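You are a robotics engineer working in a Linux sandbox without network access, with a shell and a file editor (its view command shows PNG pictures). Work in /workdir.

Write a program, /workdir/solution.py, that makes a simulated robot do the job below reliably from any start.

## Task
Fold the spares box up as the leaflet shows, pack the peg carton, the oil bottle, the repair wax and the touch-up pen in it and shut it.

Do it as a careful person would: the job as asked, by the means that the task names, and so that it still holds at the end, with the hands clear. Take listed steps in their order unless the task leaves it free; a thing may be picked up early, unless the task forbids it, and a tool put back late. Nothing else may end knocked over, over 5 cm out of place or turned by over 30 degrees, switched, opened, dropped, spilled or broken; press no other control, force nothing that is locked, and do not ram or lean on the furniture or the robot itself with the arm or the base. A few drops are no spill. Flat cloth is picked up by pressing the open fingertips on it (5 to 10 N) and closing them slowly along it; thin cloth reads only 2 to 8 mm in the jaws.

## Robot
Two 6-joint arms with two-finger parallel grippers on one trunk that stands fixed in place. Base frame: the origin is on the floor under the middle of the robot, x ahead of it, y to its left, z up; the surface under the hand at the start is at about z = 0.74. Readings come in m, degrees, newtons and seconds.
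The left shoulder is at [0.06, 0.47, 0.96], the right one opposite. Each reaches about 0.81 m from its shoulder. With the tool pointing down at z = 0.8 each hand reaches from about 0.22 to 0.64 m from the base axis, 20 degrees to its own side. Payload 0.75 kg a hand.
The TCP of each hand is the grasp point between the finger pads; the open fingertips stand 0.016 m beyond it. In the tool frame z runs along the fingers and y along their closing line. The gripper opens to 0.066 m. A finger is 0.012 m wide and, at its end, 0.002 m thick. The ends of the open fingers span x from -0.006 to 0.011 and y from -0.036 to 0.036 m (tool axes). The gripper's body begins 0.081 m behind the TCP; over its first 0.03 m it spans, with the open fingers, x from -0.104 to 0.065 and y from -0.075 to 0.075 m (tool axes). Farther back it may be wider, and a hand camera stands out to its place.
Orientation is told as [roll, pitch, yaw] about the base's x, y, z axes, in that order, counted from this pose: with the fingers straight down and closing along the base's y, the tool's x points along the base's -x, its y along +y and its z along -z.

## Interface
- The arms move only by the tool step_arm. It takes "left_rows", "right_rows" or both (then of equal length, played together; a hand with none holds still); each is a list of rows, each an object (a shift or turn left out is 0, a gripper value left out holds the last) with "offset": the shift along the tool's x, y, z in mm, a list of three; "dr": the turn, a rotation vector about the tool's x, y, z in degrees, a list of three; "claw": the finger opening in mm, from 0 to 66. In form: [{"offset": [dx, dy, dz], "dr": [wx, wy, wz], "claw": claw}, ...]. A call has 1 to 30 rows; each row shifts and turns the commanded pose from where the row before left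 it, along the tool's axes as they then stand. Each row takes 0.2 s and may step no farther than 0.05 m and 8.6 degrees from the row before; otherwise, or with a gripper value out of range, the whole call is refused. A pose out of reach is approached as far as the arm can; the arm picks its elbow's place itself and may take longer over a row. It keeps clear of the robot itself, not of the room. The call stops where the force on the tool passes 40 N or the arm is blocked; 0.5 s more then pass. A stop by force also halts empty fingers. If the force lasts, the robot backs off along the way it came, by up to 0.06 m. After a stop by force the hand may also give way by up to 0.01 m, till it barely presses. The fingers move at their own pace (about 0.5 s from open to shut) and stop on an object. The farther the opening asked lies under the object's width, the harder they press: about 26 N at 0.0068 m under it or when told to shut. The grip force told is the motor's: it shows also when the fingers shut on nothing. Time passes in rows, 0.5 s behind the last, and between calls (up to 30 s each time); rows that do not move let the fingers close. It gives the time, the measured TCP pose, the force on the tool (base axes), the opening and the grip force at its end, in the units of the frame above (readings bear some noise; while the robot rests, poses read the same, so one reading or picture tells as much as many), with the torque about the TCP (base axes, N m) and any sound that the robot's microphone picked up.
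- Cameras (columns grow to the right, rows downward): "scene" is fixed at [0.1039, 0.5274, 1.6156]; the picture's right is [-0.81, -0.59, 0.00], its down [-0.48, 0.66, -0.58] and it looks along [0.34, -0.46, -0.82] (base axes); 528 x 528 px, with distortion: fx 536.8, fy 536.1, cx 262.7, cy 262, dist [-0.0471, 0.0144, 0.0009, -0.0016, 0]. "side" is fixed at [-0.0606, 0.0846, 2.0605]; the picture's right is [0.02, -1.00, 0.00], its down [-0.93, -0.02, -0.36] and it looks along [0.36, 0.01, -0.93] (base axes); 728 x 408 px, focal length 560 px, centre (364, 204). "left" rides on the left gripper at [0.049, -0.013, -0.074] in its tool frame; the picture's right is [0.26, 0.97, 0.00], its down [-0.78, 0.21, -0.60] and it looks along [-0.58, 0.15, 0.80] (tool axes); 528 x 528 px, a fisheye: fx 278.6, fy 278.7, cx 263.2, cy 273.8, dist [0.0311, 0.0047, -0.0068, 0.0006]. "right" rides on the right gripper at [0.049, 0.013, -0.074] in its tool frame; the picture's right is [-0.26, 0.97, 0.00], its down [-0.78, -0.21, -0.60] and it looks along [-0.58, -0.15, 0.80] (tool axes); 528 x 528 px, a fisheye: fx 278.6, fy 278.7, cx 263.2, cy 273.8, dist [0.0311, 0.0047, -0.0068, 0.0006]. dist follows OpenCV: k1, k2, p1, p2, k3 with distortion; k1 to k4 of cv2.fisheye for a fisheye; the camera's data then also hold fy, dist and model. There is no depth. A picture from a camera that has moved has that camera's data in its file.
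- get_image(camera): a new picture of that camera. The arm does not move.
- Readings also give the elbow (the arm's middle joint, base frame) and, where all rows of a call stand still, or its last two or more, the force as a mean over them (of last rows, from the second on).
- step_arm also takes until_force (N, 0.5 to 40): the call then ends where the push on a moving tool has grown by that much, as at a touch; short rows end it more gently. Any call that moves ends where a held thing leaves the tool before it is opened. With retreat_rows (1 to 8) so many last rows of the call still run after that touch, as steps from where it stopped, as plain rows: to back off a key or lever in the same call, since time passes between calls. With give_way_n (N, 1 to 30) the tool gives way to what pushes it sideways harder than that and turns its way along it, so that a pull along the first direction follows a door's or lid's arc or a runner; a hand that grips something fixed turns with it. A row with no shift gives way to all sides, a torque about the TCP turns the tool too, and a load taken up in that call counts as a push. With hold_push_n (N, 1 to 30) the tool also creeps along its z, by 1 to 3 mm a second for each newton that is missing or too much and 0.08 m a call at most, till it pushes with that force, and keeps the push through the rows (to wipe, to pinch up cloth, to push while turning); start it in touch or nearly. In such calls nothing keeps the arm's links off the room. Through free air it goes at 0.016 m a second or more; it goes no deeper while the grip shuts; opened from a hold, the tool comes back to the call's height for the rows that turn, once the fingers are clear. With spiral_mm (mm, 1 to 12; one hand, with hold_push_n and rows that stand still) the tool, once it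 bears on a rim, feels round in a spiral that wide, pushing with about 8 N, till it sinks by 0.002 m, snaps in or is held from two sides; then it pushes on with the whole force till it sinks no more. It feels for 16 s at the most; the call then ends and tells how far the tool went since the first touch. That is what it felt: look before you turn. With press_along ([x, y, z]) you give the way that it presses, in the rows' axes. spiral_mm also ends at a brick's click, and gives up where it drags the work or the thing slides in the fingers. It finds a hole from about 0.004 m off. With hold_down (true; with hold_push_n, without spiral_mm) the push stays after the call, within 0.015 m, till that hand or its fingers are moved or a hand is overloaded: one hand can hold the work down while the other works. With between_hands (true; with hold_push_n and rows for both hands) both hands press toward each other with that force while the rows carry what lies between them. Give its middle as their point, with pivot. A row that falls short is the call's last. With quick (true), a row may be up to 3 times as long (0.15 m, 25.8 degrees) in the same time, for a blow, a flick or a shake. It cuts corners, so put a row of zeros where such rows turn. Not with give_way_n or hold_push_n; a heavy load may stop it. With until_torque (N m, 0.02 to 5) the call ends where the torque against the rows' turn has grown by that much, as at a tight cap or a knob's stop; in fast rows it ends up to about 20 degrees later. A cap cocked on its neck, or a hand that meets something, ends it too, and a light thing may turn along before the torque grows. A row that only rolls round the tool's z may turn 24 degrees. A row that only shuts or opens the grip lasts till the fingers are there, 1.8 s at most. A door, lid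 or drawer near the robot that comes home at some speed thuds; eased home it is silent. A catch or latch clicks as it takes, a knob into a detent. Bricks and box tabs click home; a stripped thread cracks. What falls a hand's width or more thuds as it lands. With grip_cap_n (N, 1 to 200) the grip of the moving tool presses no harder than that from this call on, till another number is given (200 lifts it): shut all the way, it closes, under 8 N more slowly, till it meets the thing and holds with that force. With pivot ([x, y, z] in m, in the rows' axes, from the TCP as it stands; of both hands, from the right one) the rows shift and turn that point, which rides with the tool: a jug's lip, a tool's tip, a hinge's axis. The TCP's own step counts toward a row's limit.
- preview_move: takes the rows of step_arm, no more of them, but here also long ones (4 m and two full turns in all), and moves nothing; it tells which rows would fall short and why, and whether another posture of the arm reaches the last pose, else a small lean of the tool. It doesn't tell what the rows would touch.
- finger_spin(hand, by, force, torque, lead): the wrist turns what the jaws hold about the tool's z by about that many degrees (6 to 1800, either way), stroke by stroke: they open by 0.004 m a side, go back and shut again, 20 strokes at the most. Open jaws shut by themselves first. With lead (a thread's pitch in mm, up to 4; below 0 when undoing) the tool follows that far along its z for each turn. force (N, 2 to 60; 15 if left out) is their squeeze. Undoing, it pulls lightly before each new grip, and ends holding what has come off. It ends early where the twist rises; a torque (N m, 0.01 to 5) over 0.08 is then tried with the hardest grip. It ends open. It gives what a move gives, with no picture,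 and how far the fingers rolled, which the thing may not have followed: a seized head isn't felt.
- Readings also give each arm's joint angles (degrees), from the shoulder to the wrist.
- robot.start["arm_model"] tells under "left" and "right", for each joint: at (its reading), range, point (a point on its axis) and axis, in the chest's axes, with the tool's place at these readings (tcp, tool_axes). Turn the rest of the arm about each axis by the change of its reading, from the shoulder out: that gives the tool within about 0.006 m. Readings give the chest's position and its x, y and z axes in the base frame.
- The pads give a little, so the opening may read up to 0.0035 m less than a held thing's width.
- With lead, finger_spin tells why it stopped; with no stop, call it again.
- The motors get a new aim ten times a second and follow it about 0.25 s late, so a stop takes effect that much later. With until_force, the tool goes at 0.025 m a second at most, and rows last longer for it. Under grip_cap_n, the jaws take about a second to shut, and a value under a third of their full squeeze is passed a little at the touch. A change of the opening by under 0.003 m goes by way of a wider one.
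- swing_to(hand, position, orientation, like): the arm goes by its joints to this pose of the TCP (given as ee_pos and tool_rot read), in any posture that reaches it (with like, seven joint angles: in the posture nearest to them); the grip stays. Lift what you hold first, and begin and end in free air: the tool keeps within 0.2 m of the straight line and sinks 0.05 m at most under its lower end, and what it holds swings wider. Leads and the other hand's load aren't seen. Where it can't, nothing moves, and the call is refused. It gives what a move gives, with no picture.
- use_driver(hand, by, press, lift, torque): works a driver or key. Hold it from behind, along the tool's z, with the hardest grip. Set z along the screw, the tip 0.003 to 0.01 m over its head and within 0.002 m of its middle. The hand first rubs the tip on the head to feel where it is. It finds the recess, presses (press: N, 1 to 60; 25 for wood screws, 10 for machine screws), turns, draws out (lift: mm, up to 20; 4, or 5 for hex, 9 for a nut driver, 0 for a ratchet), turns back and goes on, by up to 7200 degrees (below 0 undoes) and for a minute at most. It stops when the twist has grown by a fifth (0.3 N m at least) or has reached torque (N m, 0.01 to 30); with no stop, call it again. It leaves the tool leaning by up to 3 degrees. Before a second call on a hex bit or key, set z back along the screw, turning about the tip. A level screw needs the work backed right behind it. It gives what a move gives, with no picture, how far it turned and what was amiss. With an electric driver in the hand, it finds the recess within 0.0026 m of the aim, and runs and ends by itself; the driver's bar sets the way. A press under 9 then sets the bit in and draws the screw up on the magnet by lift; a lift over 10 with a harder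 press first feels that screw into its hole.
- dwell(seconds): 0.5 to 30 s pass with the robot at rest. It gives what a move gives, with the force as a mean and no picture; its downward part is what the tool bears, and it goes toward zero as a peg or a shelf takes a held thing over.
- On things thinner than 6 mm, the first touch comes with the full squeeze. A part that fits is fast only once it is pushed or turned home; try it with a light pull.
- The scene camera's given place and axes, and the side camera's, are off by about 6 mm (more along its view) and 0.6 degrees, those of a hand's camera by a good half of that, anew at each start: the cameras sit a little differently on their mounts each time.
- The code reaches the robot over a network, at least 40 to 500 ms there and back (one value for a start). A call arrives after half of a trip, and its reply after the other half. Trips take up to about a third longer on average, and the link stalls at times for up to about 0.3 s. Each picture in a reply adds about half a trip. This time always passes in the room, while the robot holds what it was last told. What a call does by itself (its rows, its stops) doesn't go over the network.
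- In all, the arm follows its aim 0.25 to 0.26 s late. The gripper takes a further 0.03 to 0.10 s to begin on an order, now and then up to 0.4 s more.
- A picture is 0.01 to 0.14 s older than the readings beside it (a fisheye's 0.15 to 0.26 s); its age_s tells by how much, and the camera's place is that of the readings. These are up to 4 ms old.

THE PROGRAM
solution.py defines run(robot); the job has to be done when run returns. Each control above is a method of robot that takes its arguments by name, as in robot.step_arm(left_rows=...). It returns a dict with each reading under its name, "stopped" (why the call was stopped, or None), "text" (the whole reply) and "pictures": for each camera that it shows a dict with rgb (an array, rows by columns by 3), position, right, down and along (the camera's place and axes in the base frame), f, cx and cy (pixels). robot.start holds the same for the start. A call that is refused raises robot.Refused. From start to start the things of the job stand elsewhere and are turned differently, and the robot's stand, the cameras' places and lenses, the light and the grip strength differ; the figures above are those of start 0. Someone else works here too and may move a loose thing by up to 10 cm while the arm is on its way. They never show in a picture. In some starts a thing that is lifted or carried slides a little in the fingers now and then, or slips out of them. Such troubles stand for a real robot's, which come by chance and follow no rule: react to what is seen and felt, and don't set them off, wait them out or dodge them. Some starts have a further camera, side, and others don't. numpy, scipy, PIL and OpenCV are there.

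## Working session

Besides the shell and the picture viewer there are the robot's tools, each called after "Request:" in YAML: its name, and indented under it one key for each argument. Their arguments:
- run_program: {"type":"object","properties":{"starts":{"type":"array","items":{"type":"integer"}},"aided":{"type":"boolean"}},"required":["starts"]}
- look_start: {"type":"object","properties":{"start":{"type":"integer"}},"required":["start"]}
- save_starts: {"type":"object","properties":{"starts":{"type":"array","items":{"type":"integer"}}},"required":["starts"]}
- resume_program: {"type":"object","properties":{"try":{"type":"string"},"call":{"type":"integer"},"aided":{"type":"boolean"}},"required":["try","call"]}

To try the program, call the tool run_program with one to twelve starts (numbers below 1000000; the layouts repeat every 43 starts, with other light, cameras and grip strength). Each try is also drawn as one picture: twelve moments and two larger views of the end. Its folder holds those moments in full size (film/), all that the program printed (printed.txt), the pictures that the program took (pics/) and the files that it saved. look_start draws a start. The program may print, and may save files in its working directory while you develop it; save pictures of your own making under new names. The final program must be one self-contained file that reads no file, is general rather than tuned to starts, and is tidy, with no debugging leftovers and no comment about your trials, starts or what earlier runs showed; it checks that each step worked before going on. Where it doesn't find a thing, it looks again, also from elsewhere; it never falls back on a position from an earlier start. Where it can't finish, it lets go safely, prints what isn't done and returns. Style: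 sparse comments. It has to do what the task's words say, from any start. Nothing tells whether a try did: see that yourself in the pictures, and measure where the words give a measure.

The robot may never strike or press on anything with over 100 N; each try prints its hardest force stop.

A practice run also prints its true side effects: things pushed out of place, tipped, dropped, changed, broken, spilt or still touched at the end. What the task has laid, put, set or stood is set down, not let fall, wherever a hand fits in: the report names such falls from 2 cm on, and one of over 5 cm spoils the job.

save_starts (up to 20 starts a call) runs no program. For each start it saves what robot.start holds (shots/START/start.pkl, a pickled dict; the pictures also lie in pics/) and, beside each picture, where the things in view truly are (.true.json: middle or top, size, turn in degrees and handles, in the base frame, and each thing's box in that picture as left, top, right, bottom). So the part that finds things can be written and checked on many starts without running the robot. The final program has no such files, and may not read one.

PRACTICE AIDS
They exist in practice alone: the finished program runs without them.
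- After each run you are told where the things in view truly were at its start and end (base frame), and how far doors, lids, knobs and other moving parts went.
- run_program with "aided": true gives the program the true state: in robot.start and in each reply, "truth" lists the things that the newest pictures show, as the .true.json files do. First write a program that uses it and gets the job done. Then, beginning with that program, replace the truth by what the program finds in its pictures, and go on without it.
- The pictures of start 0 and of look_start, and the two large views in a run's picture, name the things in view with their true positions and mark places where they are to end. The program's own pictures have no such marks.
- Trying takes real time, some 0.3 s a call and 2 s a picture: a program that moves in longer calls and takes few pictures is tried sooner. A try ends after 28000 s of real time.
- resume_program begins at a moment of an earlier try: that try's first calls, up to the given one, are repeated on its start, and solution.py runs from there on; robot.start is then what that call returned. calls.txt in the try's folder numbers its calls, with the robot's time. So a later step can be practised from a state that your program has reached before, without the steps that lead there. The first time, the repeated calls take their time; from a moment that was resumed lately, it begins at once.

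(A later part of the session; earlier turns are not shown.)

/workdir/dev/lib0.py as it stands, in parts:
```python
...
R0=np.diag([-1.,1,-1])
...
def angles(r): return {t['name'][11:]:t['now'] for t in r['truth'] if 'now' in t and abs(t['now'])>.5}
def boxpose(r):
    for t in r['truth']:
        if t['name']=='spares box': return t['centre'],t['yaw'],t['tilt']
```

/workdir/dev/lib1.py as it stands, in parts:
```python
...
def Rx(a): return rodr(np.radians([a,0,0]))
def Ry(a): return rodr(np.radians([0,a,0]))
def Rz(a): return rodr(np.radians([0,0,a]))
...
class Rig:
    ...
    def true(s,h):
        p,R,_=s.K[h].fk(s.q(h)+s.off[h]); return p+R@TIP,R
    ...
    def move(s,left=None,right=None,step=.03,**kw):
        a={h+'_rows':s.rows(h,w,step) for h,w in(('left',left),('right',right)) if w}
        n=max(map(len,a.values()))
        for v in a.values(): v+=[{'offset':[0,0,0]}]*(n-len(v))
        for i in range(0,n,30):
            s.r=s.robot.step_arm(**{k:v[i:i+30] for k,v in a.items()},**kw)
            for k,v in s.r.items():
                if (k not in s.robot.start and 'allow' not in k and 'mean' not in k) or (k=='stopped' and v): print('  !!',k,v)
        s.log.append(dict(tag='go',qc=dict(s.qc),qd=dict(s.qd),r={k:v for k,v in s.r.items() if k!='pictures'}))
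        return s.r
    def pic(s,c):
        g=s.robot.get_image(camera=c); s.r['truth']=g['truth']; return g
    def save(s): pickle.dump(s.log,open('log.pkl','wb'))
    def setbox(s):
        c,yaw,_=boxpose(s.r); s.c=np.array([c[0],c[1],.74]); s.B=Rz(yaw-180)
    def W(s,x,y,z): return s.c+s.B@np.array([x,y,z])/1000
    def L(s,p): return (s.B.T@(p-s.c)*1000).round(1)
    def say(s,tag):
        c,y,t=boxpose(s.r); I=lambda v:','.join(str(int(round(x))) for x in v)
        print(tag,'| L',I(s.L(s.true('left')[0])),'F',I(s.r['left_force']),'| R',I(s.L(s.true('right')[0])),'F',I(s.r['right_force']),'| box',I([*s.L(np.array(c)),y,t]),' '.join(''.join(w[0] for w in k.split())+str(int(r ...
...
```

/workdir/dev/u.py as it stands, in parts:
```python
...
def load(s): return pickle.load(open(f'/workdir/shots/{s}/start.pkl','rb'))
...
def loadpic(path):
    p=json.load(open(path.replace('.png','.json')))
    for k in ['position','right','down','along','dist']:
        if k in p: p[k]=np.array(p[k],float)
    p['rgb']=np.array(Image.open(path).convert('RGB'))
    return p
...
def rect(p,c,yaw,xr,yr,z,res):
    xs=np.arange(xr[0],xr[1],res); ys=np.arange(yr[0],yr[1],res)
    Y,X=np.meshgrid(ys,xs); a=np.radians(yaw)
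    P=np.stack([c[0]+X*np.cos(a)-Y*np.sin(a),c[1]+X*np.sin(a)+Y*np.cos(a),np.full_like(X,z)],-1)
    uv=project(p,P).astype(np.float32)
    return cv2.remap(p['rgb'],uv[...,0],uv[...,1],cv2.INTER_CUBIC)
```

View /workdir/v/s0.png

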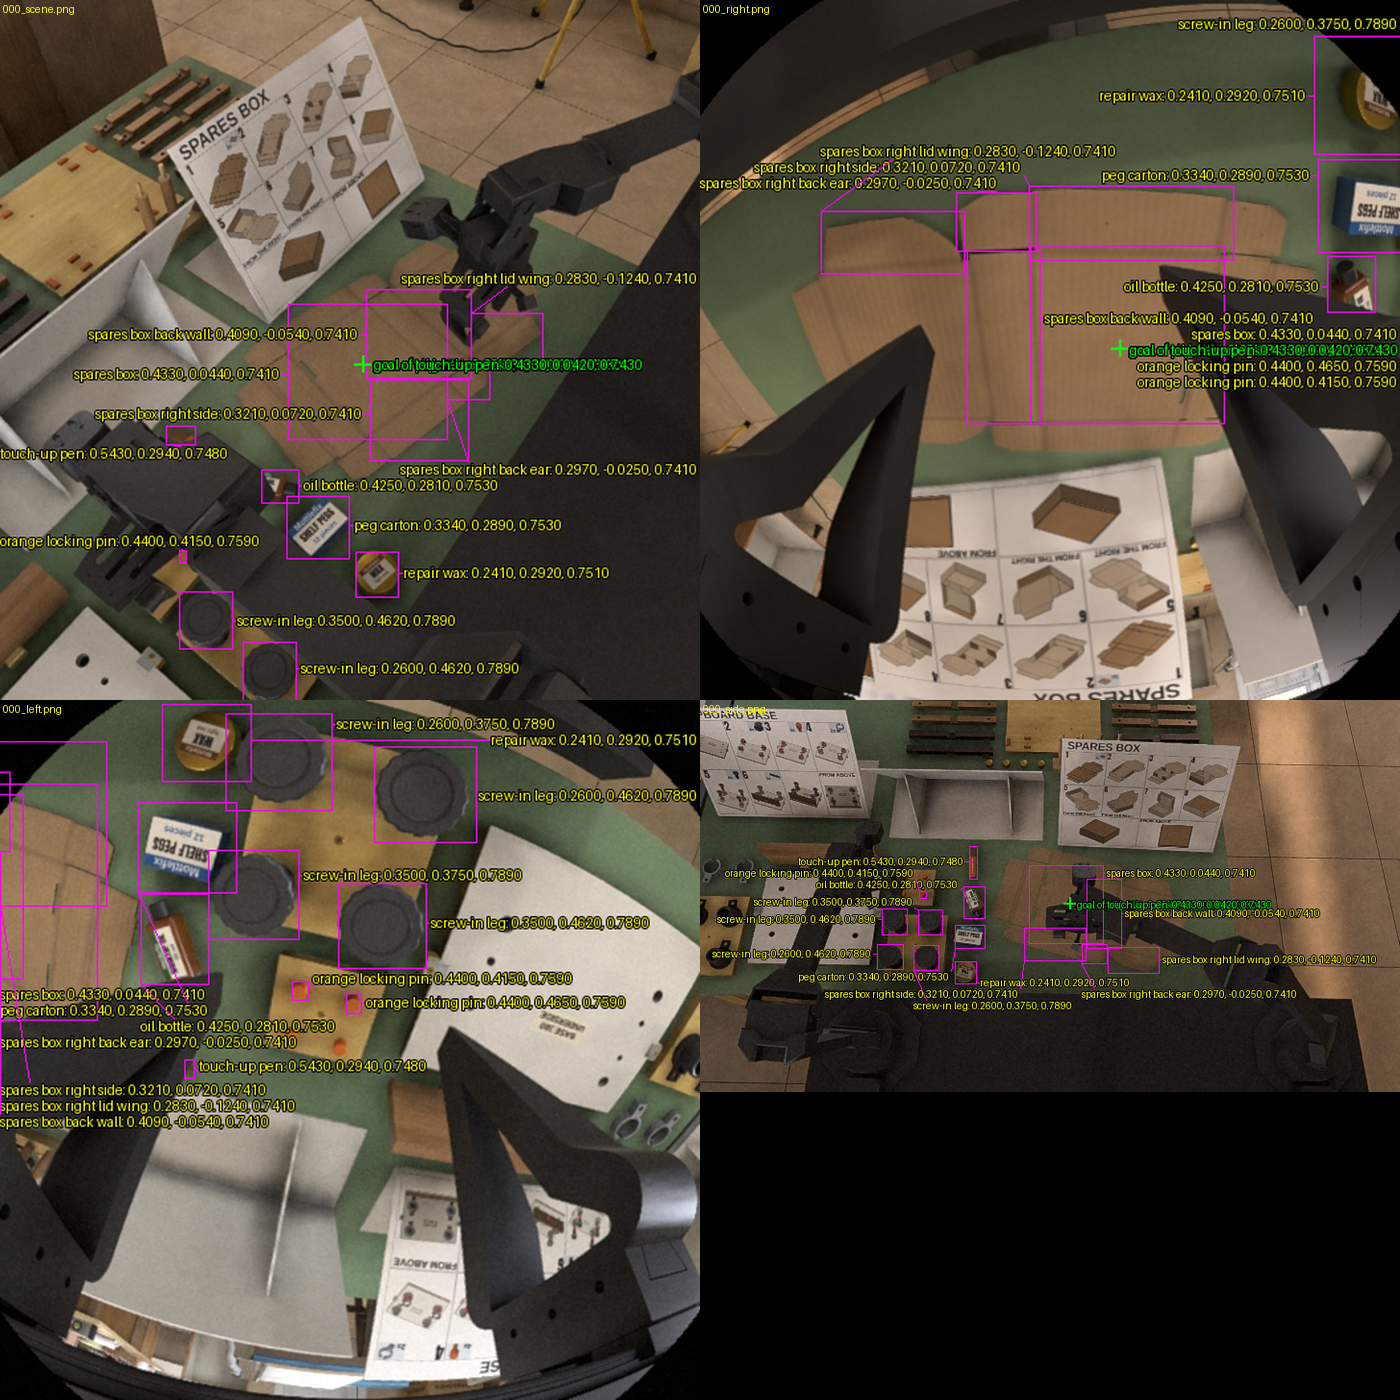

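```bash
cd /workdir; python3 -c "import mujoco; print(mujoco.__version__)"; cat > dev/top.py <<'E'
from u import *
import sys
ims=[]
for s in map(int,sys.argv[1:]):
    st=load(s); p=st['pictures']['side']
    for k in ['position','right','down','along']: p[k]=np.array(p[k])
    im=rect(p,(0,0),0,(0.05,.8),(-.8,.6),.74,.003)[::-1,::-1].copy()
    for y in(-.47,.47): cv2.circle(im,(int((.6-y)/.003),int((.8-.06)/.003)),int(.58/.003),(255,255,0),1)
    cv2.line(im,(0,int((.8-.18)/.003)),(999,int((.8-.18)/.003)),(255,0,0),1)
    cv2.putText(im,str(s),(5,20),0,.7,(255,255,0),2); ims.append(im)
Image.fromarray(np.vstack([np.hstack(ims[i:i+3]) for i in range(0,len(ims),3)])).save('../v/a.png')
E
cd dev; python3 top.py 0 1 2 3 4 5 6 7 8 9 10 11 12 13 16
```

```text
3.10.0
```

View /workdir/v/a.png

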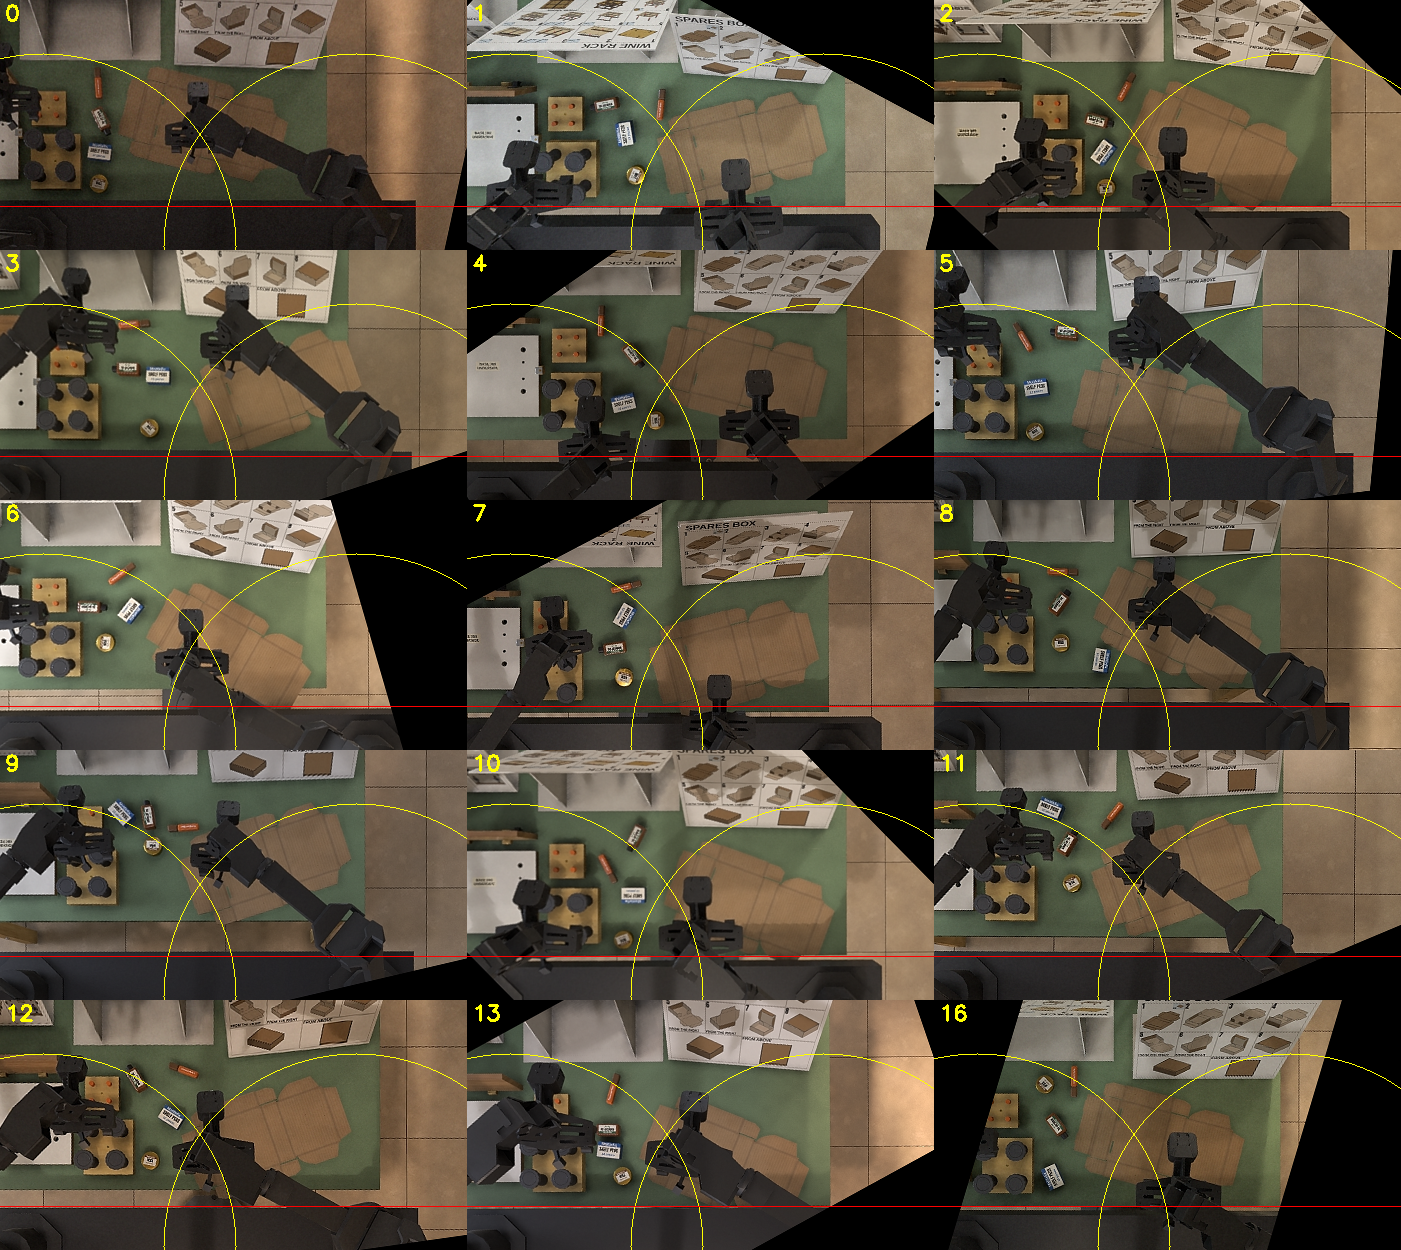

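```bash
cd /workdir; cat dev/lib0.py dev/kin.py dev/lib1.py > solution.py; cat >> solution.py <<'E'
def run(robot):
    g=Rig(robot,dict(right=[0.2,0.2,-0.3,-0.2,0,1.0],left=[-0.9,-0.4,0.3,2.7,-0.2,-1.4])); g.setbox(); W=g.W; B=g.B
    EY=lambda R:R[:,1]*np.sign(R[:,1]@B[:,0])
    RL=B@Rx(-42)@Rz(-90)@R0; RR=B@Ry(-7)@Rx(25)@Rz(90)@R0; ey=EY(RR)
    def tip(x,z): return W(x,-15,z+1.5)+ey*g.claw['right']/2000
    g.move(left=[dict(p=W(30,120,200),R=RL,c=0),dict(p=W(30,0,30))],right=[dict(p=W(-125,-80,200),R=RR),dict(p=tip(-146,20))])
    g.pic('right')
    g.move(left=[dict(p=W(30,0,6),step=.006),dict(F=[0,0,-14],n=3)],right=[dict(p=tip(-146,-1),step=.005),dict(n=3)]); g.say('down')
    def arc(a,r=48.3,N=0,T=0):
        c,s=np.cos(np.radians(a)),np.sin(np.radians(a))
        return dict(p=tip(-91.5-r*c,r*s),F=g.B@[N*c+T*s,0,-N*s+T*c])
    for N in (9,14):
        g.move(left=[dict(F=g.B@[-N*.5,0,-14],n=5)],right=[dict(p=tip(-140,-1),F=g.B@[N,0,0],n=5),dict(F=g.B@[N,0,0],n=3)]); g.say(f'bite {N}'); g.setbox()
        for a in [8,16,24,32,45,60]:
            g.move(right=[dict(arc(a,N=N,T=min(a*.25,5)),n=3)]); g.say(f' a{a}')
            if a>10 and angles(g.r).get('right side',0)<2: break
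        g.move(left=[dict(F=[0,0,-14],n=4)],right=[dict(n=4),dict(p=tip(-150,40))]); g.say('off'); g.setbox()
        g.move(right=[dict(p=tip(-150,15)),dict(p=tip(-146,-1),step=.005),dict(n=3)])
        if angles(g.r).get('right side',0)>4: break
    else: return
    g.pic('right')
    RR=B@Ry(-25)@Rx(28)@Rz(90)@R0; ey=EY(RR)
    g.move(right=[dict(p=tip(-150,10),R=RR),dict(p=tip(-150,1))])
    for a in [70,90,110,130,150]:
        g.move(right=[arc(b,34,T=3) for b in range(5,a+1,5)]); g.say(f'arc {a}')
        g.move(right=[arc(b,34) for b in range(a,9,-10)]+[dict(p=tip(-140,8))]); print('  back',angles(g.r))
    g.r=robot.dwell(seconds=10); print('10s',angles(g.r))
    g.r=robot.dwell(seconds=30); print('30s',angles(g.r))
    g.pic('right');g.pic('scene');g.pic('left')
    g.save()
E
```

```text
(no output)
```

Request:
run_program:
  starts: [0]
  aided: true

```text
start 0: the program ran to its end; ended at 27 s after 13 calls; force stops 0; side effects: none; picture: runs/015_start0/film.png
truly, at the start (base frame, m): spares box middle [0.433, 0.044, 0.741], turned 166.0 degrees; peg carton middle [0.334, 0.289, 0.753], turned -97.0 degrees; spares box inside top [0.433, 0.042, 0.743], turned 166.0 degrees; oil bottle middle [0.425, 0.281, 0.753], turned -155.0 degrees; repair wax middle [0.241, 0.292, 0.751], turned -103.0 degrees; touch-up pen middle [0.543, 0.294, 0.748], turned 3.0 degrees; screw-in leg middle [0.35, 0.462, 0.789], turned -90.0 degrees; screw-in leg middle [0.35, 0.375, 0.789], turned -90.0 degrees; spares box right back ear middle [0.297, -0.025, 0.741], turned to 0.0 degrees (shut 90.0, open 0.0); spares box right side middle [0.321, 0.072, 0.741], turned to 0.0 degrees (shut 90.0, open 0.0); screw-in leg middle [0.26, 0.462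, 0.789], turned -90.0 degrees; screw-in leg middle [0.26, 0.375, 0.789], turned -90.0 degrees; spares box right lid wing middle [0.283, -0.124, 0.741], turned to 0.0 degrees (shut 90.0, open 0.0); spares box back wall middle [0.409, -0.054, 0.741], turned to -0.0 degrees (shut 90.0, open 0.0); orange locking pin middle [0.44, 0.465, 0.759], turned -90.0 degrees; orange locking pin middle [0.44, 0.415, 0.759], turned -90.0 degrees
truly, at the end (base frame, m): spares box middle [0.438, 0.041, 0.741], turned 166.0 degrees; peg carton middle [0.334, 0.289, 0.753], turned -97.0 degrees; spares box inside top [0.438, 0.04, 0.743], turned 166.0 degrees; oil bottle middle [0.425, 0.281, 0.753], turned -155.0 degrees; repair wax middle [0.241, 0.292, 0.751], turned -103.0 degrees; touch-up pen middle [0.543, 0.294, 0.748], turned 3.0 degrees; spares box left side middle [0.551, 0.013, 0.742], turned to 0.1 degrees (shut 90.0, open 0.0); spares box front wall middle [0.463, 0.139, 0.742], turned to 0.0 degrees (shut 90.0, open 0.0); spares box right side middle [0.326, 0.069, 0.742], turned to 0.0 degrees (shut 90.0, open 0.0); spares box left front ear middle [0.575, 0.113, 0.742], turned to 0.0 degrees (shut 90.0, open 0.0); spares box wall top middle [0.469, 0.166, 0.742], turned to -0.0 degrees (shut 90.0, open 0.0); spares box back wall middle [0.414, -0.056, 0.742], turned to 0.0 degrees (shut 90.0, open 0.0); spares box inner wall middle [0.476, 0.192, 0.742], turned to -0.0 degrees (shut 90.0, open 0.0); spares box right back ear middle [0.302, -0.028, 0.742], turned to 0.1 degrees (shut 90.0, open 0.0); spares box left back ear middle [0.526, -0.084, 0.742], turned to 0.1 degrees (shut 90.0, open 0.0); spares box right front ear middle [0.351, 0.169, 0.742], turned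 to 0.0 degrees (shut 90.0, open 0.0)
truly, parts that move: spares box right back ear turns from 90 (shut) to 0 (open) degrees: 0 at the start, 0 to 0.1 on the way, 0.1 at the end; spares box right side turns from 90 (shut) to 0 (open) degrees: 0 at the start, 0 to 8 on the way, 0 at the end; spares box right lid wing turns from 90 (shut) to 0 (open) degrees: 0 at the start, 0 to 0 on the way, 0 at the end; spares box back wall turns from 90 (shut) to 0 (open) degrees: -0 at the start, -0 to 0.1 on the way, 0 at the end; spares box left side turns from 90 (shut) to 0 (open) degrees: 0 at the start, 0 to 0.1 on the way, 0.1 at the end; spares box front wall turns from 90 (shut) to 0 (open) degrees: -0 at the start, -0 to -0 on the way, 0 at the end; spares box wall top turns from 90 (shut) to 0 (open) degrees: -0 at the start, -0 to -0 on the way, -0 at the end; spares box right front ear turns from 90 (shut) to 0 (open) degrees: -0 at the start, -0 to -0 on the way, 0 at the end
down | L 32,-2,8 F -4,3,26 | R -112,-12,8 F -1,-2,0 | box 2,-2,1,166,0 
bite 9 | L 32,-2,7 F 1,3,27 | R -103,-13,6 F -14,-4,3 | box 3,-1,1,166,0 
 a8 | L 29,-1,8 F 3,2,24 | R -106,-13,13 F -8,8,-4 | box 0,0,1,166,0 rs8
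 a16 | L 29,-1,8 F 1,3,27 | R -39,-31,24 F 1,2,-2 | box 0,-1,1,166,0 
off | L 29,-1,8 F -6,4,24 | R -118,-16,45 F 0,0,-2 | box 0,-1,1,166,0 
  !! stopped stopped in row 7 (right hand): the arm was blocked (hand on something outside); the commanded pose is now the measured one
  !! stops so far 1
  !! stopped in row 7 (right hand) the arm was blocked (hand on something outside); the commanded pose is now the measured one
bite 14 | L 30,0,8 F 0,0,2 | R -106,-15,6 F -2,-4,6 | box 1,0,1,166,0 
  !! stops so far 1
 a8 | L 29,-1,8 F 0,0,1 | R -104,-15,17 F 0,0,-2 | box 1,0,1,166,0 
  !! stops so far 1
 a16 | L 29,-1,8 F 0,0,1 | R -101,-15,25 F 0,2,-3 | box 1,0,1,166,0 
  !! stops so far 1
off | L 43,17,10 F 0,2,0 | R -200,-4,50 F 2,4,-3 | box 1,0,1,166,0 
  !! right hand out of reach, approached as far as the arm can row 1 (row 1: the arm would meet the robot's body; short by 0.039 m and 1.0 degrees)
  !! stops so far 1
```

```bash
cd /workdir; for r in 010 011 012 013; do echo == $r; cut -c1-150 runs/${r}_start0/printed.txt | head -24; done; ls runs/015_start0 runs/015_start0/pics
```

```text
== 010
[-139.3    2.1] -125 -4 | L 10,26,8 F -5,5,23 | R -114,-16,5 F -5,-8,8 | box 0,0,1,166,0 
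[-139.1    2.3] -120 -1 | L 10,25,8 F -5,5,24 | R -114,-16,5 F -4,-1,-1 | box 0,0,1,166,0 
[-139.1    4.8] -117 3 | L 10,25,8 F -4,2,24 | R -114,-16,8 F -3,2,-4 | box 0,0,1,166,0 rs3
[-138.6    7.1] -115 7 | L 10,25,8 F -4,2,23 | R -113,-16,10 F -4,2,-4 | box 1,0,1,166,0 rs6
[-111.2   16.6] -115 12 | L 11,25,8 F -4,4,24 | R -86,-20,20 F 1,1,-2 | box 1,-1,1,166,0 
[-112.1   23.3] -115 18 | L 11,25,8 F -4,4,24 | R -87,-19,26 F 1,3,-3 | box 1,-1,1,166,0 
[-112.2   29.5] -115 24 | L 11,25,8 F -5,4,24 | R -87,-19,32 F 0,3,-2 | box 1,-1,1,166,0 
[-151.3   13.9] -150 10 | L 11,25,8 F -4,4,24 | R -126,-19,17 F 0,0,1 | box 1,-1,1,166,0 
[-151.6    3.5] -150 2 | L 11,25,8 F -3,4,25 | R -127,-21,6 F -1,-3,1 | box 1,-1,1,166,0 
arc 60 | L 10,26,8 F -4,5,25 | R -86,-19,38 F 0,1,-2 | box 0,0,1,166,0 
  back | L 10,26,8 F -3,3,25 | R -105,-20,12 F 0,1,2 | box 0,0,1,166,0 
arc 90 | L 10,26,8 F -4,4,24 | R -67,-19,47 F -2,-2,0 | box 0,0,1,166,0 
  back | L 10,26,8 F -3,3,23 | R -106,-20,13 F 1,1,1 | box 0,0,1,166,0 
arc 110 | L 10,26,8 F -4,3,24 | R -56,-19,39 F -3,-3,1 | box 0,0,1,166,0 
  back | L 10,26,8 F -4,3,25 | R -105,-19,12 F 1,0,1 | box 0,0,1,166,0 
arc 130 | L 10,26,8 F -2,2,24 | R -44,-19,33 F -1,-3,2 | box 0,0,1,166,0 
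  back | L 10,26,8 F -3,3,24 | R -106,-21,10 F 0,-2,1 | box 0,0,1,166,0 
arc 150 | L 10,26,8 F -2,3,24 | R -35,-18,23 F -2,-2,1 | box 0,0,1,166,0 
  back | L 10,26,8 F -3,2,24 | R -104,-20,12 F 1,0,1 | box 0,0,1,166,0 
arc 170 | L 10,26,8 F -2,2,25 | R -30,-18,12 F -1,-2,1 | box 0,0,1,166,0 
  back | L 10,26,8 F -3,2,23 | R -105,-20,10 F 0,0,1 | box 0,0,1,166,0 
10s | L 10,26,8 F -2,3,24 | R -106,-21,8 F 0,1,1 | box 0,0,1,166,0 
30s | L 10,26,8 F -2,2,23 | R -106,-21,8 F 0,-2,3 | box 0,0,1,166,0 
== 011
down | L -183,361,239 F 0,0,0 | R -113,-3,3 F -4,-9,25 | box 0,0,1,166,0 
pinch | L -183,361,239 F 0,-1,0 | R -122,-2,2 F -8,-11,29 | box -6,2,1,166,0 
0.048 5.5
0.048 5.9 [-0.13, -0.43, 0.12] 0 | L -183,361,239 F 1,-1,0 | R -122,-2,4 F 2,5,14 | box -6,2,1,166,0 rs2
0.0476 5.2 [-0.15, -0.6, -0.05] -4 | L -183,361,239 F 0,0,-1 | R -121,-2,5 F -2,-3,19 | box -6,2,1,166,0 rs7
0.0476 5.4 [-0.17, -0.6, -0.12] -8 | L -183,361,239 F 0,0,0 | R -121,-2,7 F -3,-4,20 | box -6,2,1,166,0 rs10
0.0476 4.3 [-0.2, -0.65, -0.05] -12 | L -183,361,239 F 0,0,-1 | R -121,-2,8 F -5,-5,20 | box -6,2,1,166,0 rs14
0.0449 0.1 [-0.12, -0.44, -0.01] -16 | L -183,361,239 F 1,0,0 | R -119,-2,10 F -2,-2,19 | box -6,2,1,166,0 
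0.0445 0.1 [-0.12, -0.39, 0.0] -22 | L -183,361,239 F 0,0,-1 | R -117,-2,12 F -2,-4,20 | box -6,2,1,166,0 
0.0441 0.1 [-0.07, -0.33, -0.01] -28 | L -183,361,239 F 0,0,1 | R -116,-2,14 F -1,-3,21 | box -6,2,1,166,0 
open | L -183,361,239 F 1,0,0 | R -119,1,21 F 0,0,0 | box -2,4,2,166,0 
arc 60 | L 13,46,8 F -4,4,18 | R -78,-24,40 F 1,-1,-2 | box 3,-2,1,166,0 
  back | L 13,46,8 F -4,4,18 | R -96,-25,14 F 0,-1,1 | box 3,-2,1,166,0 
arc 90 | L 13,46,8 F -5,3,19 | R -59,-25,46 F -2,-2,0 | box 3,-2,1,166,0 
  back | L 13,46,8 F -3,4,17 | R -96,-25,16 F 0,1,1 | box 3,-2,1,166,0 
arc 110 | L 13,46,8 F -4,3,17 | R -47,-25,41 F -1,-3,1 | box 3,-2,1,166,0 
  back | L 13,46,8 F -2,3,18 | R -96,-24,17 F 1,1,1 | box 3,-2,1,166,0 
arc 130 | L 14,46,8 F -2,2,18 | R -37,-24,36 F -2,-3,0 | box 3,-2,1,166,0 
  back | L 14,46,8 F -3,3,18 | R -95,-25,16 F 0,0,1 | box 3,-2,1,166,0 
arc 150 | L 14,46,8 F -2,4,18 | R -28,-24,28 F -3,-2,1 | box 3,-3,1,166,0 
  back | L 14,45,8 F -2,3,18 | R -95,-26,17 F 0,0,1 | box 3,-3,1,166,0 
arc 170 | L 14,45,8 F -2,2,17 | R -25,-22,18 F -1,-1,0 | box 3,-3,1,166,0 
  back | L 14,45,8 F -2,2,18 | R -96,-24,16 F 0,1,1 | box 3,-3,1,166,0 
10s | L 14,45,8 F -1,2,17 | R -97,-26,14 F 0,-1,1 | box 4,-3,1,166,0 
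== 012
[-0.25, -0.69, -0.22]
down | L -183,361,239 F 0,0,0 | R -110,-3,3 F -4,-6,23 | box 1,1,1,166,0 
pinch | L -183,361,239 F 0,-1,0 | R -108,-3,3 F -4,-8,24 | box 1,1,1,166,0 
0.0608 9.5
0.0608 9.8 [-0.13, -0.69, -0.18] -2 | L -183,361,239 F 1,-1,0 | R -108,-3,5 F -2,-2,19 | box 1,1,1,166,0 rs4
0.0608 8.9 [-0.21, -0.74, -0.23] -6 | L -183,361,239 F 0,0,0 | R -107,-3,6 F -3,-2,19 | box 1,1,1,166,0 rs9
0.0394 0.2 [0.0, -0.35, 0.05] -10 | L -183,361,239 F 0,0,0 | R -99,-4,7 F 1,1,16 | box -1,1,1,166,0 
0.03 0.1 [-0.01, -0.35, 0.02] -14 | L -183,361,239 F 0,0,-1 | R -96,-5,7 F 0,0,15 | box -4,0,1,166,0 
0.03 0.1 [0.03, -0.31, 0.06] -18 | L -183,361,239 F -1,0,0 | R -95,-5,8 F 2,0,15 | box -4,0,1,166,0 
0.0296 0.1 [0.07, -0.33, 0.03] -23 | L -183,361,239 F -1,0,0 | R -95,-5,10 F 2,2,15 | box -4,-1,1,166,0 
0.0296 0.1 [0.07, -0.27, 0.01] -28 | L -183,361,239 F 0,0,1 | R -95,-6,11 F 3,1,15 | box -5,-1,1,166,0 
  !! right hand out of reach, approached as far as the arm can row 1 (row 1: the arm can't take that pose from this posture; short by 0.0 m and 4.0 de
open | L -183,361,239 F 1,0,0 | R -103,-1,19 F -2,-1,7 | box 2,4,1,166,0 
== 013
[-0.18, 0.55, 0.19]
down | L -183,361,239 F 0,0,0 | R -111,-2,2 F -1,-4,24 | box 0,0,1,166,0 
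pinch | L -183,361,239 F 0,-1,0 | R -112,-2,2 F -4,-5,27 | box -3,1,1,166,0 
0.0605 9.3
0.0308 0.1 [-0.01, -0.26, 0.06] rock | L -183,361,239 F 1,-1,0 | R -100,-5,10 F 2,1,15 | box -8,-1,1,167,0 
  !! right hand out of reach, approached as far as the arm can row 1 (row 1: the arm can't take that pose from this posture; short by 0.0 m and 4.0 de
open | L -183,361,239 F 0,0,0 | R -109,-1,18 F -3,-1,5 | box -2,4,1,166,0 
runs/015_start0:
calls.txt
film
film.png
pics
printed.txt
solution.py

runs/015_start0/pics:
000_left.json
000_left.png
000_right.json
000_right.png
000_scene.json
000_scene.png
000_side.json
000_side.png
003_right.json
003_right.png
```

```bash
cd /workdir; ls runs/002_start0/pics | head -40; python3 - <<'E'
import pickle
s=pickle.load(open('shots/0/start.pkl','rb'))
print(s.keys())
import json,glob
t=json.load(open(glob.glob('shots/0/pics/*right*.true.json')[0]))
for x in t['things']:
    if 'box' in x['name']: print(x)
E
```

```text
000_left.json
000_left.png
000_right.json
000_right.png
000_scene.json
000_scene.png
000_side.json
000_side.png
029_right.json
029_right.png
032_left.json
032_left.png
033_scene.json
033_scene.png
035_left.json
035_left.png
037_left.json
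037_left.png
038_right.json
038_right.png
040_scene.json
040_scene.png
dict_keys(['stopped', 'text', 'time', 'left_ee_pos', 'left_tool_rot', 'left_force', 'left_wrist_torque', 'left_grip_width', 'left_finger_force', 'left_joint angles', 'left_elbow', 'right_ee_pos', 'right_tool_rot', 'right_force', 'right_wrist_torque', 'right_grip_width', 'right_finger_force', 'right_joint angles', 'right_elbow', 'chest position', 'chest axes', 'pictures', 'arm_model'])
{'name': 'spares box', 'centre': [0.433, 0.044, 0.741], 'size': [0.183, 0.153, 0.003], 'yaw': 166.0, 'tilt': 0, 'foot_top_z': [0.74, 0.743], 'box': [249, 185, 395, 319]}
{'name': 'spares box inside', 'top': [0.433, 0.042, 0.743], 'size': [0.156, 0.116], 'yaw': 166.0}
{'name': 'spares box right back ear', 'centre': [0.297, -0.025, 0.741], 'handles': [[0.296, -0.046, 0.741]], 'moves': 'turns', 'axis': [-0.97, 0.24, 0.0], 'pivot': [0.303, 0.001, 0.741], 'now': 0.0, 'shut_open': [90.0, 0.0], 'box': [193, 145, 253, 189]}
{'name': 'spares box right side', 'centre': [0.321, 0.072, 0.741], 'moves': 'turns', 'axis': [0.24, 0.97, 0.0], 'pivot': [0.345, 0.066, 0.741], 'now': 0.0, 'shut_open': [90.0, 0.0], 'box': [248, 140, 402, 196]}
{'name': 'spares box right lid wing', 'centre': [0.283, -0.124, 0.741], 'handles': [[0.267, -0.131, 0.741]], 'moves': 'turns', 'axis': [0.24, 0.97, 0.0], 'pivot': [0.301, -0.125, 0.741], 'now': 0.0, 'shut_open': [90.0, 0.0], 'box': [91, 159, 199, 206]}
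{'name': 'spares box back wall', 'centre': [0.409, -0.054, 0.741], 'moves': 'turns', 'axis': [-0.97, 0.24, 0.0], 'pivot': [0.415, -0.03, 0.741], 'now': -0.0, 'shut_open': [90.0, 0.0], 'box': [201, 189, 256, 319]}
```

```bash
cd /workdir; cat dev/lib0.py dev/kin.py dev/lib1.py > solution.py; cat >> solution.py <<'E'
def run(robot):
    g=Rig(robot,dict(right=[-1.7,-0.5,0.3,4.8,0.5,2.7],left=[-0.5,-0.2,0,2.4,-0.7,2])); g.setbox(); W=g.W; B=g.B
    EY=lambda R:R[:,1]*np.sign(R[:,1]@g.B[:,0])
    RD=Rx(15)@Rz(90)@R0
    g.move(right=[dict(p=W(0,-50,100),R=B@RD),dict(p=W(0,-50,20)),dict(p=W(0,-50,5),step=.005),dict(n=2)])
    g.move(right=[dict(p=np.array([.395,-.15,.745]),R=RD,step=.008,n=8),dict(p=np.array([.395,-.15,.9]))])
    g.pic('right'); g.setbox(); print(g.c,boxpose(g.r)); B=g.B
    RL=B@Rx(-42)@Rz(-90)@R0; RR=B@Ry(-25)@Rx(15)@Rz(90)@R0; ey=EY(RR)
    def tip(x,z): return W(x,-25,z+1.5)+ey*g.claw['right']/2000
    g.move(left=[dict(p=W(20,120,200),R=RL,c=0),dict(p=W(20,30,30))],right=[dict(p=tip(-155,60),R=RR),dict(p=tip(-155,-12),step=.01)])
    g.move(left=[dict(p=W(20,30,6),step=.006),dict(F=[0,0,-10],n=3)],right=[dict(p=tip(-135,-10),step=.005),dict(n=3)]); g.say('down')
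    g.pic('right'); g.setbox()
    def arc(a,r=48.3,N=0,T=0):
        c,s=np.cos(np.radians(a)),np.sin(np.radians(a))
        return dict(p=tip(-91.5-r*c,r*s),F=g.B@[N*c+T*s,0,-N*s+T*c])
    for a in [10,30,50,70,90,110,130,150]:
        g.move(right=[arc(b,34,T=3) for b in range(-10,a+1,5)]); print(a,angles(g.r),g.r['right_force'],g.r['right_wrist_torque'],g.L(g.true('right')[0]-ey*.033),end=' ')
        g.move(right=[arc(b,34) for b in range(a,-1,-10)]+[dict(p=tip(-140,-10))]); print('back',angles(g.r))
    g.r=robot.dwell(seconds=10); print('10s',angles(g.r))
    g.r=robot.dwell(seconds=30); print('30s',angles(g.r))
    g.r=robot.dwell(seconds=30); print('30s',angles(g.r))
    g.pic('right');g.pic('scene');g.pic('left')
    g.save()
E
```

```text
(no output)
```

Request:
run_program:
  starts: [9]
  aided: true

```text
start 9: the program ran to its end; ended at 148 s after 29 calls; force stops 0; side effects: none; picture: runs/016_start9/film.png
truly, at the start (base frame, m): spares box middle [0.433, -0.134, 0.741], turned -162.0 degrees; peg carton middle [0.593, 0.231, 0.753], turned -137.0 degrees; spares box inside top [0.434, -0.136, 0.743], turned -162.0 degrees; oil bottle middle [0.59, 0.153, 0.753], turned 8.0 degrees; repair wax middle [0.497, 0.138, 0.751], turned 89.0 degrees; touch-up pen middle [0.554, 0.05, 0.748], turned 93.0 degrees; screw-in leg middle [0.36, 0.275, 0.789], turned -90.0 degrees; screw-in leg middle [0.45, 0.275, 0.789], turned -90.0 degrees; screw-in leg middle [0.36, 0.362, 0.789], turned -90.0 degrees; screw-in leg middle [0.45, 0.362, 0.789], turned -90.0 degrees; spares box right front ear middle [0.292, -0.072, 0.741], turned to -0.0 degrees (shut 90.0, open 0.0); spares box right side middle [0.324, -0.17, 0.741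], turned to 0.0 degrees (shut 90.0, open 0.0); spares box front wall middle [0.402, -0.038, 0.741], turned to -0.0 degrees (shut 90.0, open 0.0); orange locking pin middle [0.54, 0.315, 0.759], turned -90.0 degrees; spares box wall top middle [0.394, -0.012, 0.741], turned to -0.0 degrees (shut 90.0, open 0.0); spares box inner wall middle [0.385, 0.013, 0.741], turned to 0.0 degrees (shut 90.0, open 0.0)
truly, at the end (base frame, m): spares box middle [0.432, -0.133, 0.741], turned -162.0 degrees; peg carton middle [0.593, 0.231, 0.753], turned -137.0 degrees; spares box inside top [0.433, -0.135, 0.743], turned -162.0 degrees; oil bottle middle [0.59, 0.153, 0.753], turned 8.0 degrees; repair wax middle [0.497, 0.138, 0.751], turned 89.0 degrees; touch-up pen middle [0.554, 0.05, 0.748], turned 93.0 degrees; spares box right side middle [0.322, -0.169, 0.742], turned to 0.0 degrees (shut 90.0, open 0.0); spares box right back ear middle [0.354, -0.264, 0.742], turned to 0.0 degrees (shut 90.0, open 0.0); spares box right front ear middle [0.291, -0.071, 0.742], turned to -0.0 degrees (shut 90.0, open 0.0); spares box back wall middle [0.464, -0.229, 0.742], turned to 0.0 degrees (shut 90.0, open 0.0); spares box right lid wing middle [0.394, -0.355, 0.742], turned to 0.0 degrees (shut 90.0, open 0.0); spares box front wall middle [0.401, -0.037, 0.741], turned to -0.0 degrees (shut 90.0, open 0.0); spares box inner wall middle [0.384, 0.015, 0.741], turned to -0.0 degrees (shut 90.0, open 0.0); spares box wall top middle [0.393, -0.011, 0.741], turned to -0.0 degrees (shut 90.0, open 0.0); spares box lid middle [0.493, -0.32, 0.742], turned to -0.0 degrees (shut 90.0, open 0.0); spares box left front ear middle [0.511, 0.0, 0.742], turned to -0.0 degrees (shut 90.0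, open 0.0)
truly, parts that move: spares box right front ear turns from 90 (shut) to 0 (open) degrees: -0 at the start, -0 to -0 on the way, -0 at the end; spares box right side turns from 90 (shut) to 0 (open) degrees: 0 at the start, 0 to 0 on the way, 0 at the end; spares box front wall turns from 90 (shut) to 0 (open) degrees: -0 at the start, -0 to -0 on the way, -0 at the end; spares box wall top turns from 90 (shut) to 0 (open) degrees: -0 at the start, -0 to -0 on the way, -0 at the end; spares box inner wall turns from 90 (shut) to 0 (open) degrees: 0 at the start, 0 to 0 on the way, -0 at the end; spares box back wall turns from 90 (shut) to 0 (open) degrees: 0 at the start, 0 to 0 on the way, 0 at the end; spares box right back ear turns from 90 (shut) to 0 (open) degrees: 0 at the start, 0 to 0 on the way, 0 at the end; spares box left back ear turns from 90 (shut) to 0 (open) degrees: 0 at the start, 0 to 0 on the way, 0 at the end
[ 0.432 -0.133  0.74 ] ([0.432, -0.133, 0.741], -162.0, 0)
  !! right hand out of reach, approached as far as the arm can row 9 (row 9: the arm can't take that pose from this posture; short by 0.007 m and 0.0 degrees)
down | L 15,202,172 F 0,-1,1 | R -109,-29,45 F -2,-2,1 | box 0,0,1,-162,0 
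10 {} [-0.8, 0.3, -3.4] [0.07, -0.03, -0.02] [-123.1  -29.4   52.3] back {}
30 {} [-0.5, 0.6, -1.7] [0.06, -0.04, 0.01] [-115.4  -28.    67.2] back {}
50 {} [-0.4, 0.3, -2.3] [0.0, -0.01, 0.0] [-108.7  -28.2   75.1] back {}
70 {} [-2.6, -1.4, 0.1] [0.06, -0.02, -0.01] [-96.1 -27.6  85.2] back {}
90 {} [-1.5, -1.9, -0.5] [0.05, -0.08, 0.02] [-87.3 -31.   79.2] back {}
110 {} [-2.6, -1.8, 0.4] [0.06, -0.04, -0.02] [-76.7 -30.6  75.4] back {}
130 {} [-2.2, -1.1, 1.4] [0.0, 0.0, 0.03] [-68.9 -29.4  68.7] back {}
150 {} [-1.7, -1.7, 0.2] [-0.01, 0.05, 0.06] [-61.6 -28.7  58.5] back {}
10s {}
30s {}
30s {}
```

```bash
cd /workdir; head -8 runs/016_start9/printed.txt | cut -c1-260; head -8 runs/016_start9/calls.txt | cut -c1-200; python3 - <<'E'
import pickle,numpy as np
np.set_printoptions(precision=1,suppress=True)
L=pickle.load(open('runs/016_start9/log.pkl','rb'))
s=pickle.load(open('shots/9/start.pkl','rb')); print(s['right_joint angles'],s['right_ee_pos'],s['right_tool_rot']); print(s['arm_model']['right'])
for e in L[:4]: print(np.degrees(e['qc']['right']),e['r']['right_joint angles'],e['r']['right_ee_pos'],e['r']['time'])
print(L[0]['r']['text'])
E
```

```text
[ 0.432 -0.133  0.74 ] ([0.432, -0.133, 0.741], -162.0, 0)
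  !! right hand out of reach, approached as far as the arm can row 9 (row 9: the arm can't take that pose from this posture; short by 0.007 m and 0.0 degrees)
down | L 15,202,172 F 0,-1,1 | R -109,-29,45 F -2,-2,1 | box 0,0,1,-162,0 
10 {} [-0.8, 0.3, -3.4] [0.07, -0.03, -0.02] [-123.1  -29.4   52.3] back {}
30 {} [-0.5, 0.6, -1.7] [0.06, -0.04, 0.01] [-115.4  -28.    67.2] back {}
50 {} [-0.4, 0.3, -2.3] [0.0, -0.01, 0.0] [-108.7  -28.2   75.1] back {}
70 {} [-2.6, -1.4, 0.1] [0.06, -0.02, -0.01] [-96.1 -27.6  85.2] back {}
90 {} [-1.5, -1.9, -0.5] [0.05, -0.08, 0.02] [-87.3 -31.   79.2] back {}
1 6.2 s step_arm
2 9.7 s step_arm
3 9.9 s get_image
4 12.6 s step_arm
5 15.0 s step_arm
6 15.2 s get_image
7 17.1 s step_arm
8 18.4 s step_arm
[53.1, 21.3, 0.0, 67.2, 0.0, 92.5, 52.8] [0.3372, -0.1013, 1.026] [-0.8, 0.5, 0.2]
{'at': [53.07, 21.33, 0.0, 67.17, -0.04, 92.45, 52.82], 'range': [[-175.0, 175.0], [-104.0, 70.0], [0.0, 0.0], [2.0, 178.0], [-175.0, 175.0], [-105.0, 126.0], [-175.0, 175.0]], 'point': [[0.06, -0.47, -0.048], [0.06, -0.47, 0.0], [0.06, -0.47, 0.0], [0.1589, -0.3384, 0.2578], [0.279, -0.1786, 0.263], [0.3391, -0.0987, 0.2656], [0.3381, -0.1002, 0.1609]], 'axis': [[0.0, 0.0, 1.0], [-0.7993, 0.6009, 0.0], [0.0, 0.0, 0.0], [-0.7993, 0.6009, 0.0], [0.6007, 0.799, 0.0262], [-0.7993, 0.6009, -0.0007], [-0.0094, -0.0137, -0.9999]], 'slides': [False, False, False, False, False, False, False], 'tcp': [0.3373, -0.1015, 0.0659], 'tool_axes': [[-1.0, -0.0034, 0.0087], [-0.0035, 0.9999, -0.0136], [-0.0086, -0.0137, -0.9999]]}
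[ 31.9  41.9  89.7  15.2  47.2 -93.7] [31.8, 41.2, 0.0, 89.5, 15.7, 47.2, -94.2] [0.4471, -0.1828, 0.7555] 6.2
[ 40.4  17.8  93.6   8.7  58.1 -60.2] [40.5, 18.5, 0.0, 94.5, 9.0, 57.8, -60.5] [0.3935, -0.1506, 0.9131] 9.7
[  47.3   23.8  136.5  159.7    8.3 -232.7] [47.8, 14.2, 0.0, 136.5, 39.2, 1.7, -111.9] [0.3071, -0.1923, 0.7978] 12.6
[  45.2   24.9  132.3  144.8    5.4 -219.3] [45.6, 16.0, 0.0, 132.9, 22.4, 4.2, -96.6] [0.3263, -0.1899, 0.798] 15.0
time: 6.2
left_ee_pos: [0.3846, 0.2163, 1.0015]
left_tool_rot: [0.5, 0.8, -0.2]
left_force: [0.7, -0.6, -0.5]
left_mean force: [-0.08, -0.19, 0.23]
left_wrist_torque: [0.06, 0.0, 0.0]
left_grip_width: 0.0659
left_finger_force: 0.1
left_joint angles: [37.9, 11.5, 0.0, 86.4, 0.1, 83.1, 37.7]
left_elbow: [0.153, 0.3972, 1.2419]
right_ee_pos: [0.4471, -0.1828, 0.7555]
right_tool_rot: [-1.8, -11.8, 115.6]
right_force: [0.8, -0.6, 3.6]
right_mean force: [0.01, -0.48, 3.08]
right_wrist_torque: [-0.12, 0.15, 0.06]
right_grip_width: 0.0659
right_finger_force: 0.0
right_joint angles: [31.8, 41.2, 0.0, 89.5, 15.7, 47.2, -94.2]
right_elbow: [0.2661, -0.3421, 1.1471]
right joints allow a turn about the tool's z of: [270.0, -80.0]
chest position: [0.0002, -0.0, 0.9598]
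chest axes: [[1.0, 0.0, 0.0001], [0.0, 1.0, 0.0], [-0.0001, 0.0, 1.0]]
```

```bash
cd /workdir; python3 - <<'E'
s=open('solution.py').read()
s=s.replace("dict(p=W(0,-50,5),step=.005),dict(n=2)])","dict(p=W(0,-50,4),step=.005),dict(n=2,F=[0,0,-8])])").replace("R=RD,step=.008,n=8)","R=RD,step=.008,n=8,F=[0,0,-8])").replace("Ry(-25)@Rx(15)","Ry(-25)@Rx(-8)")
open('solution.py','w').write(s)
E
```

```text
(no output)
```

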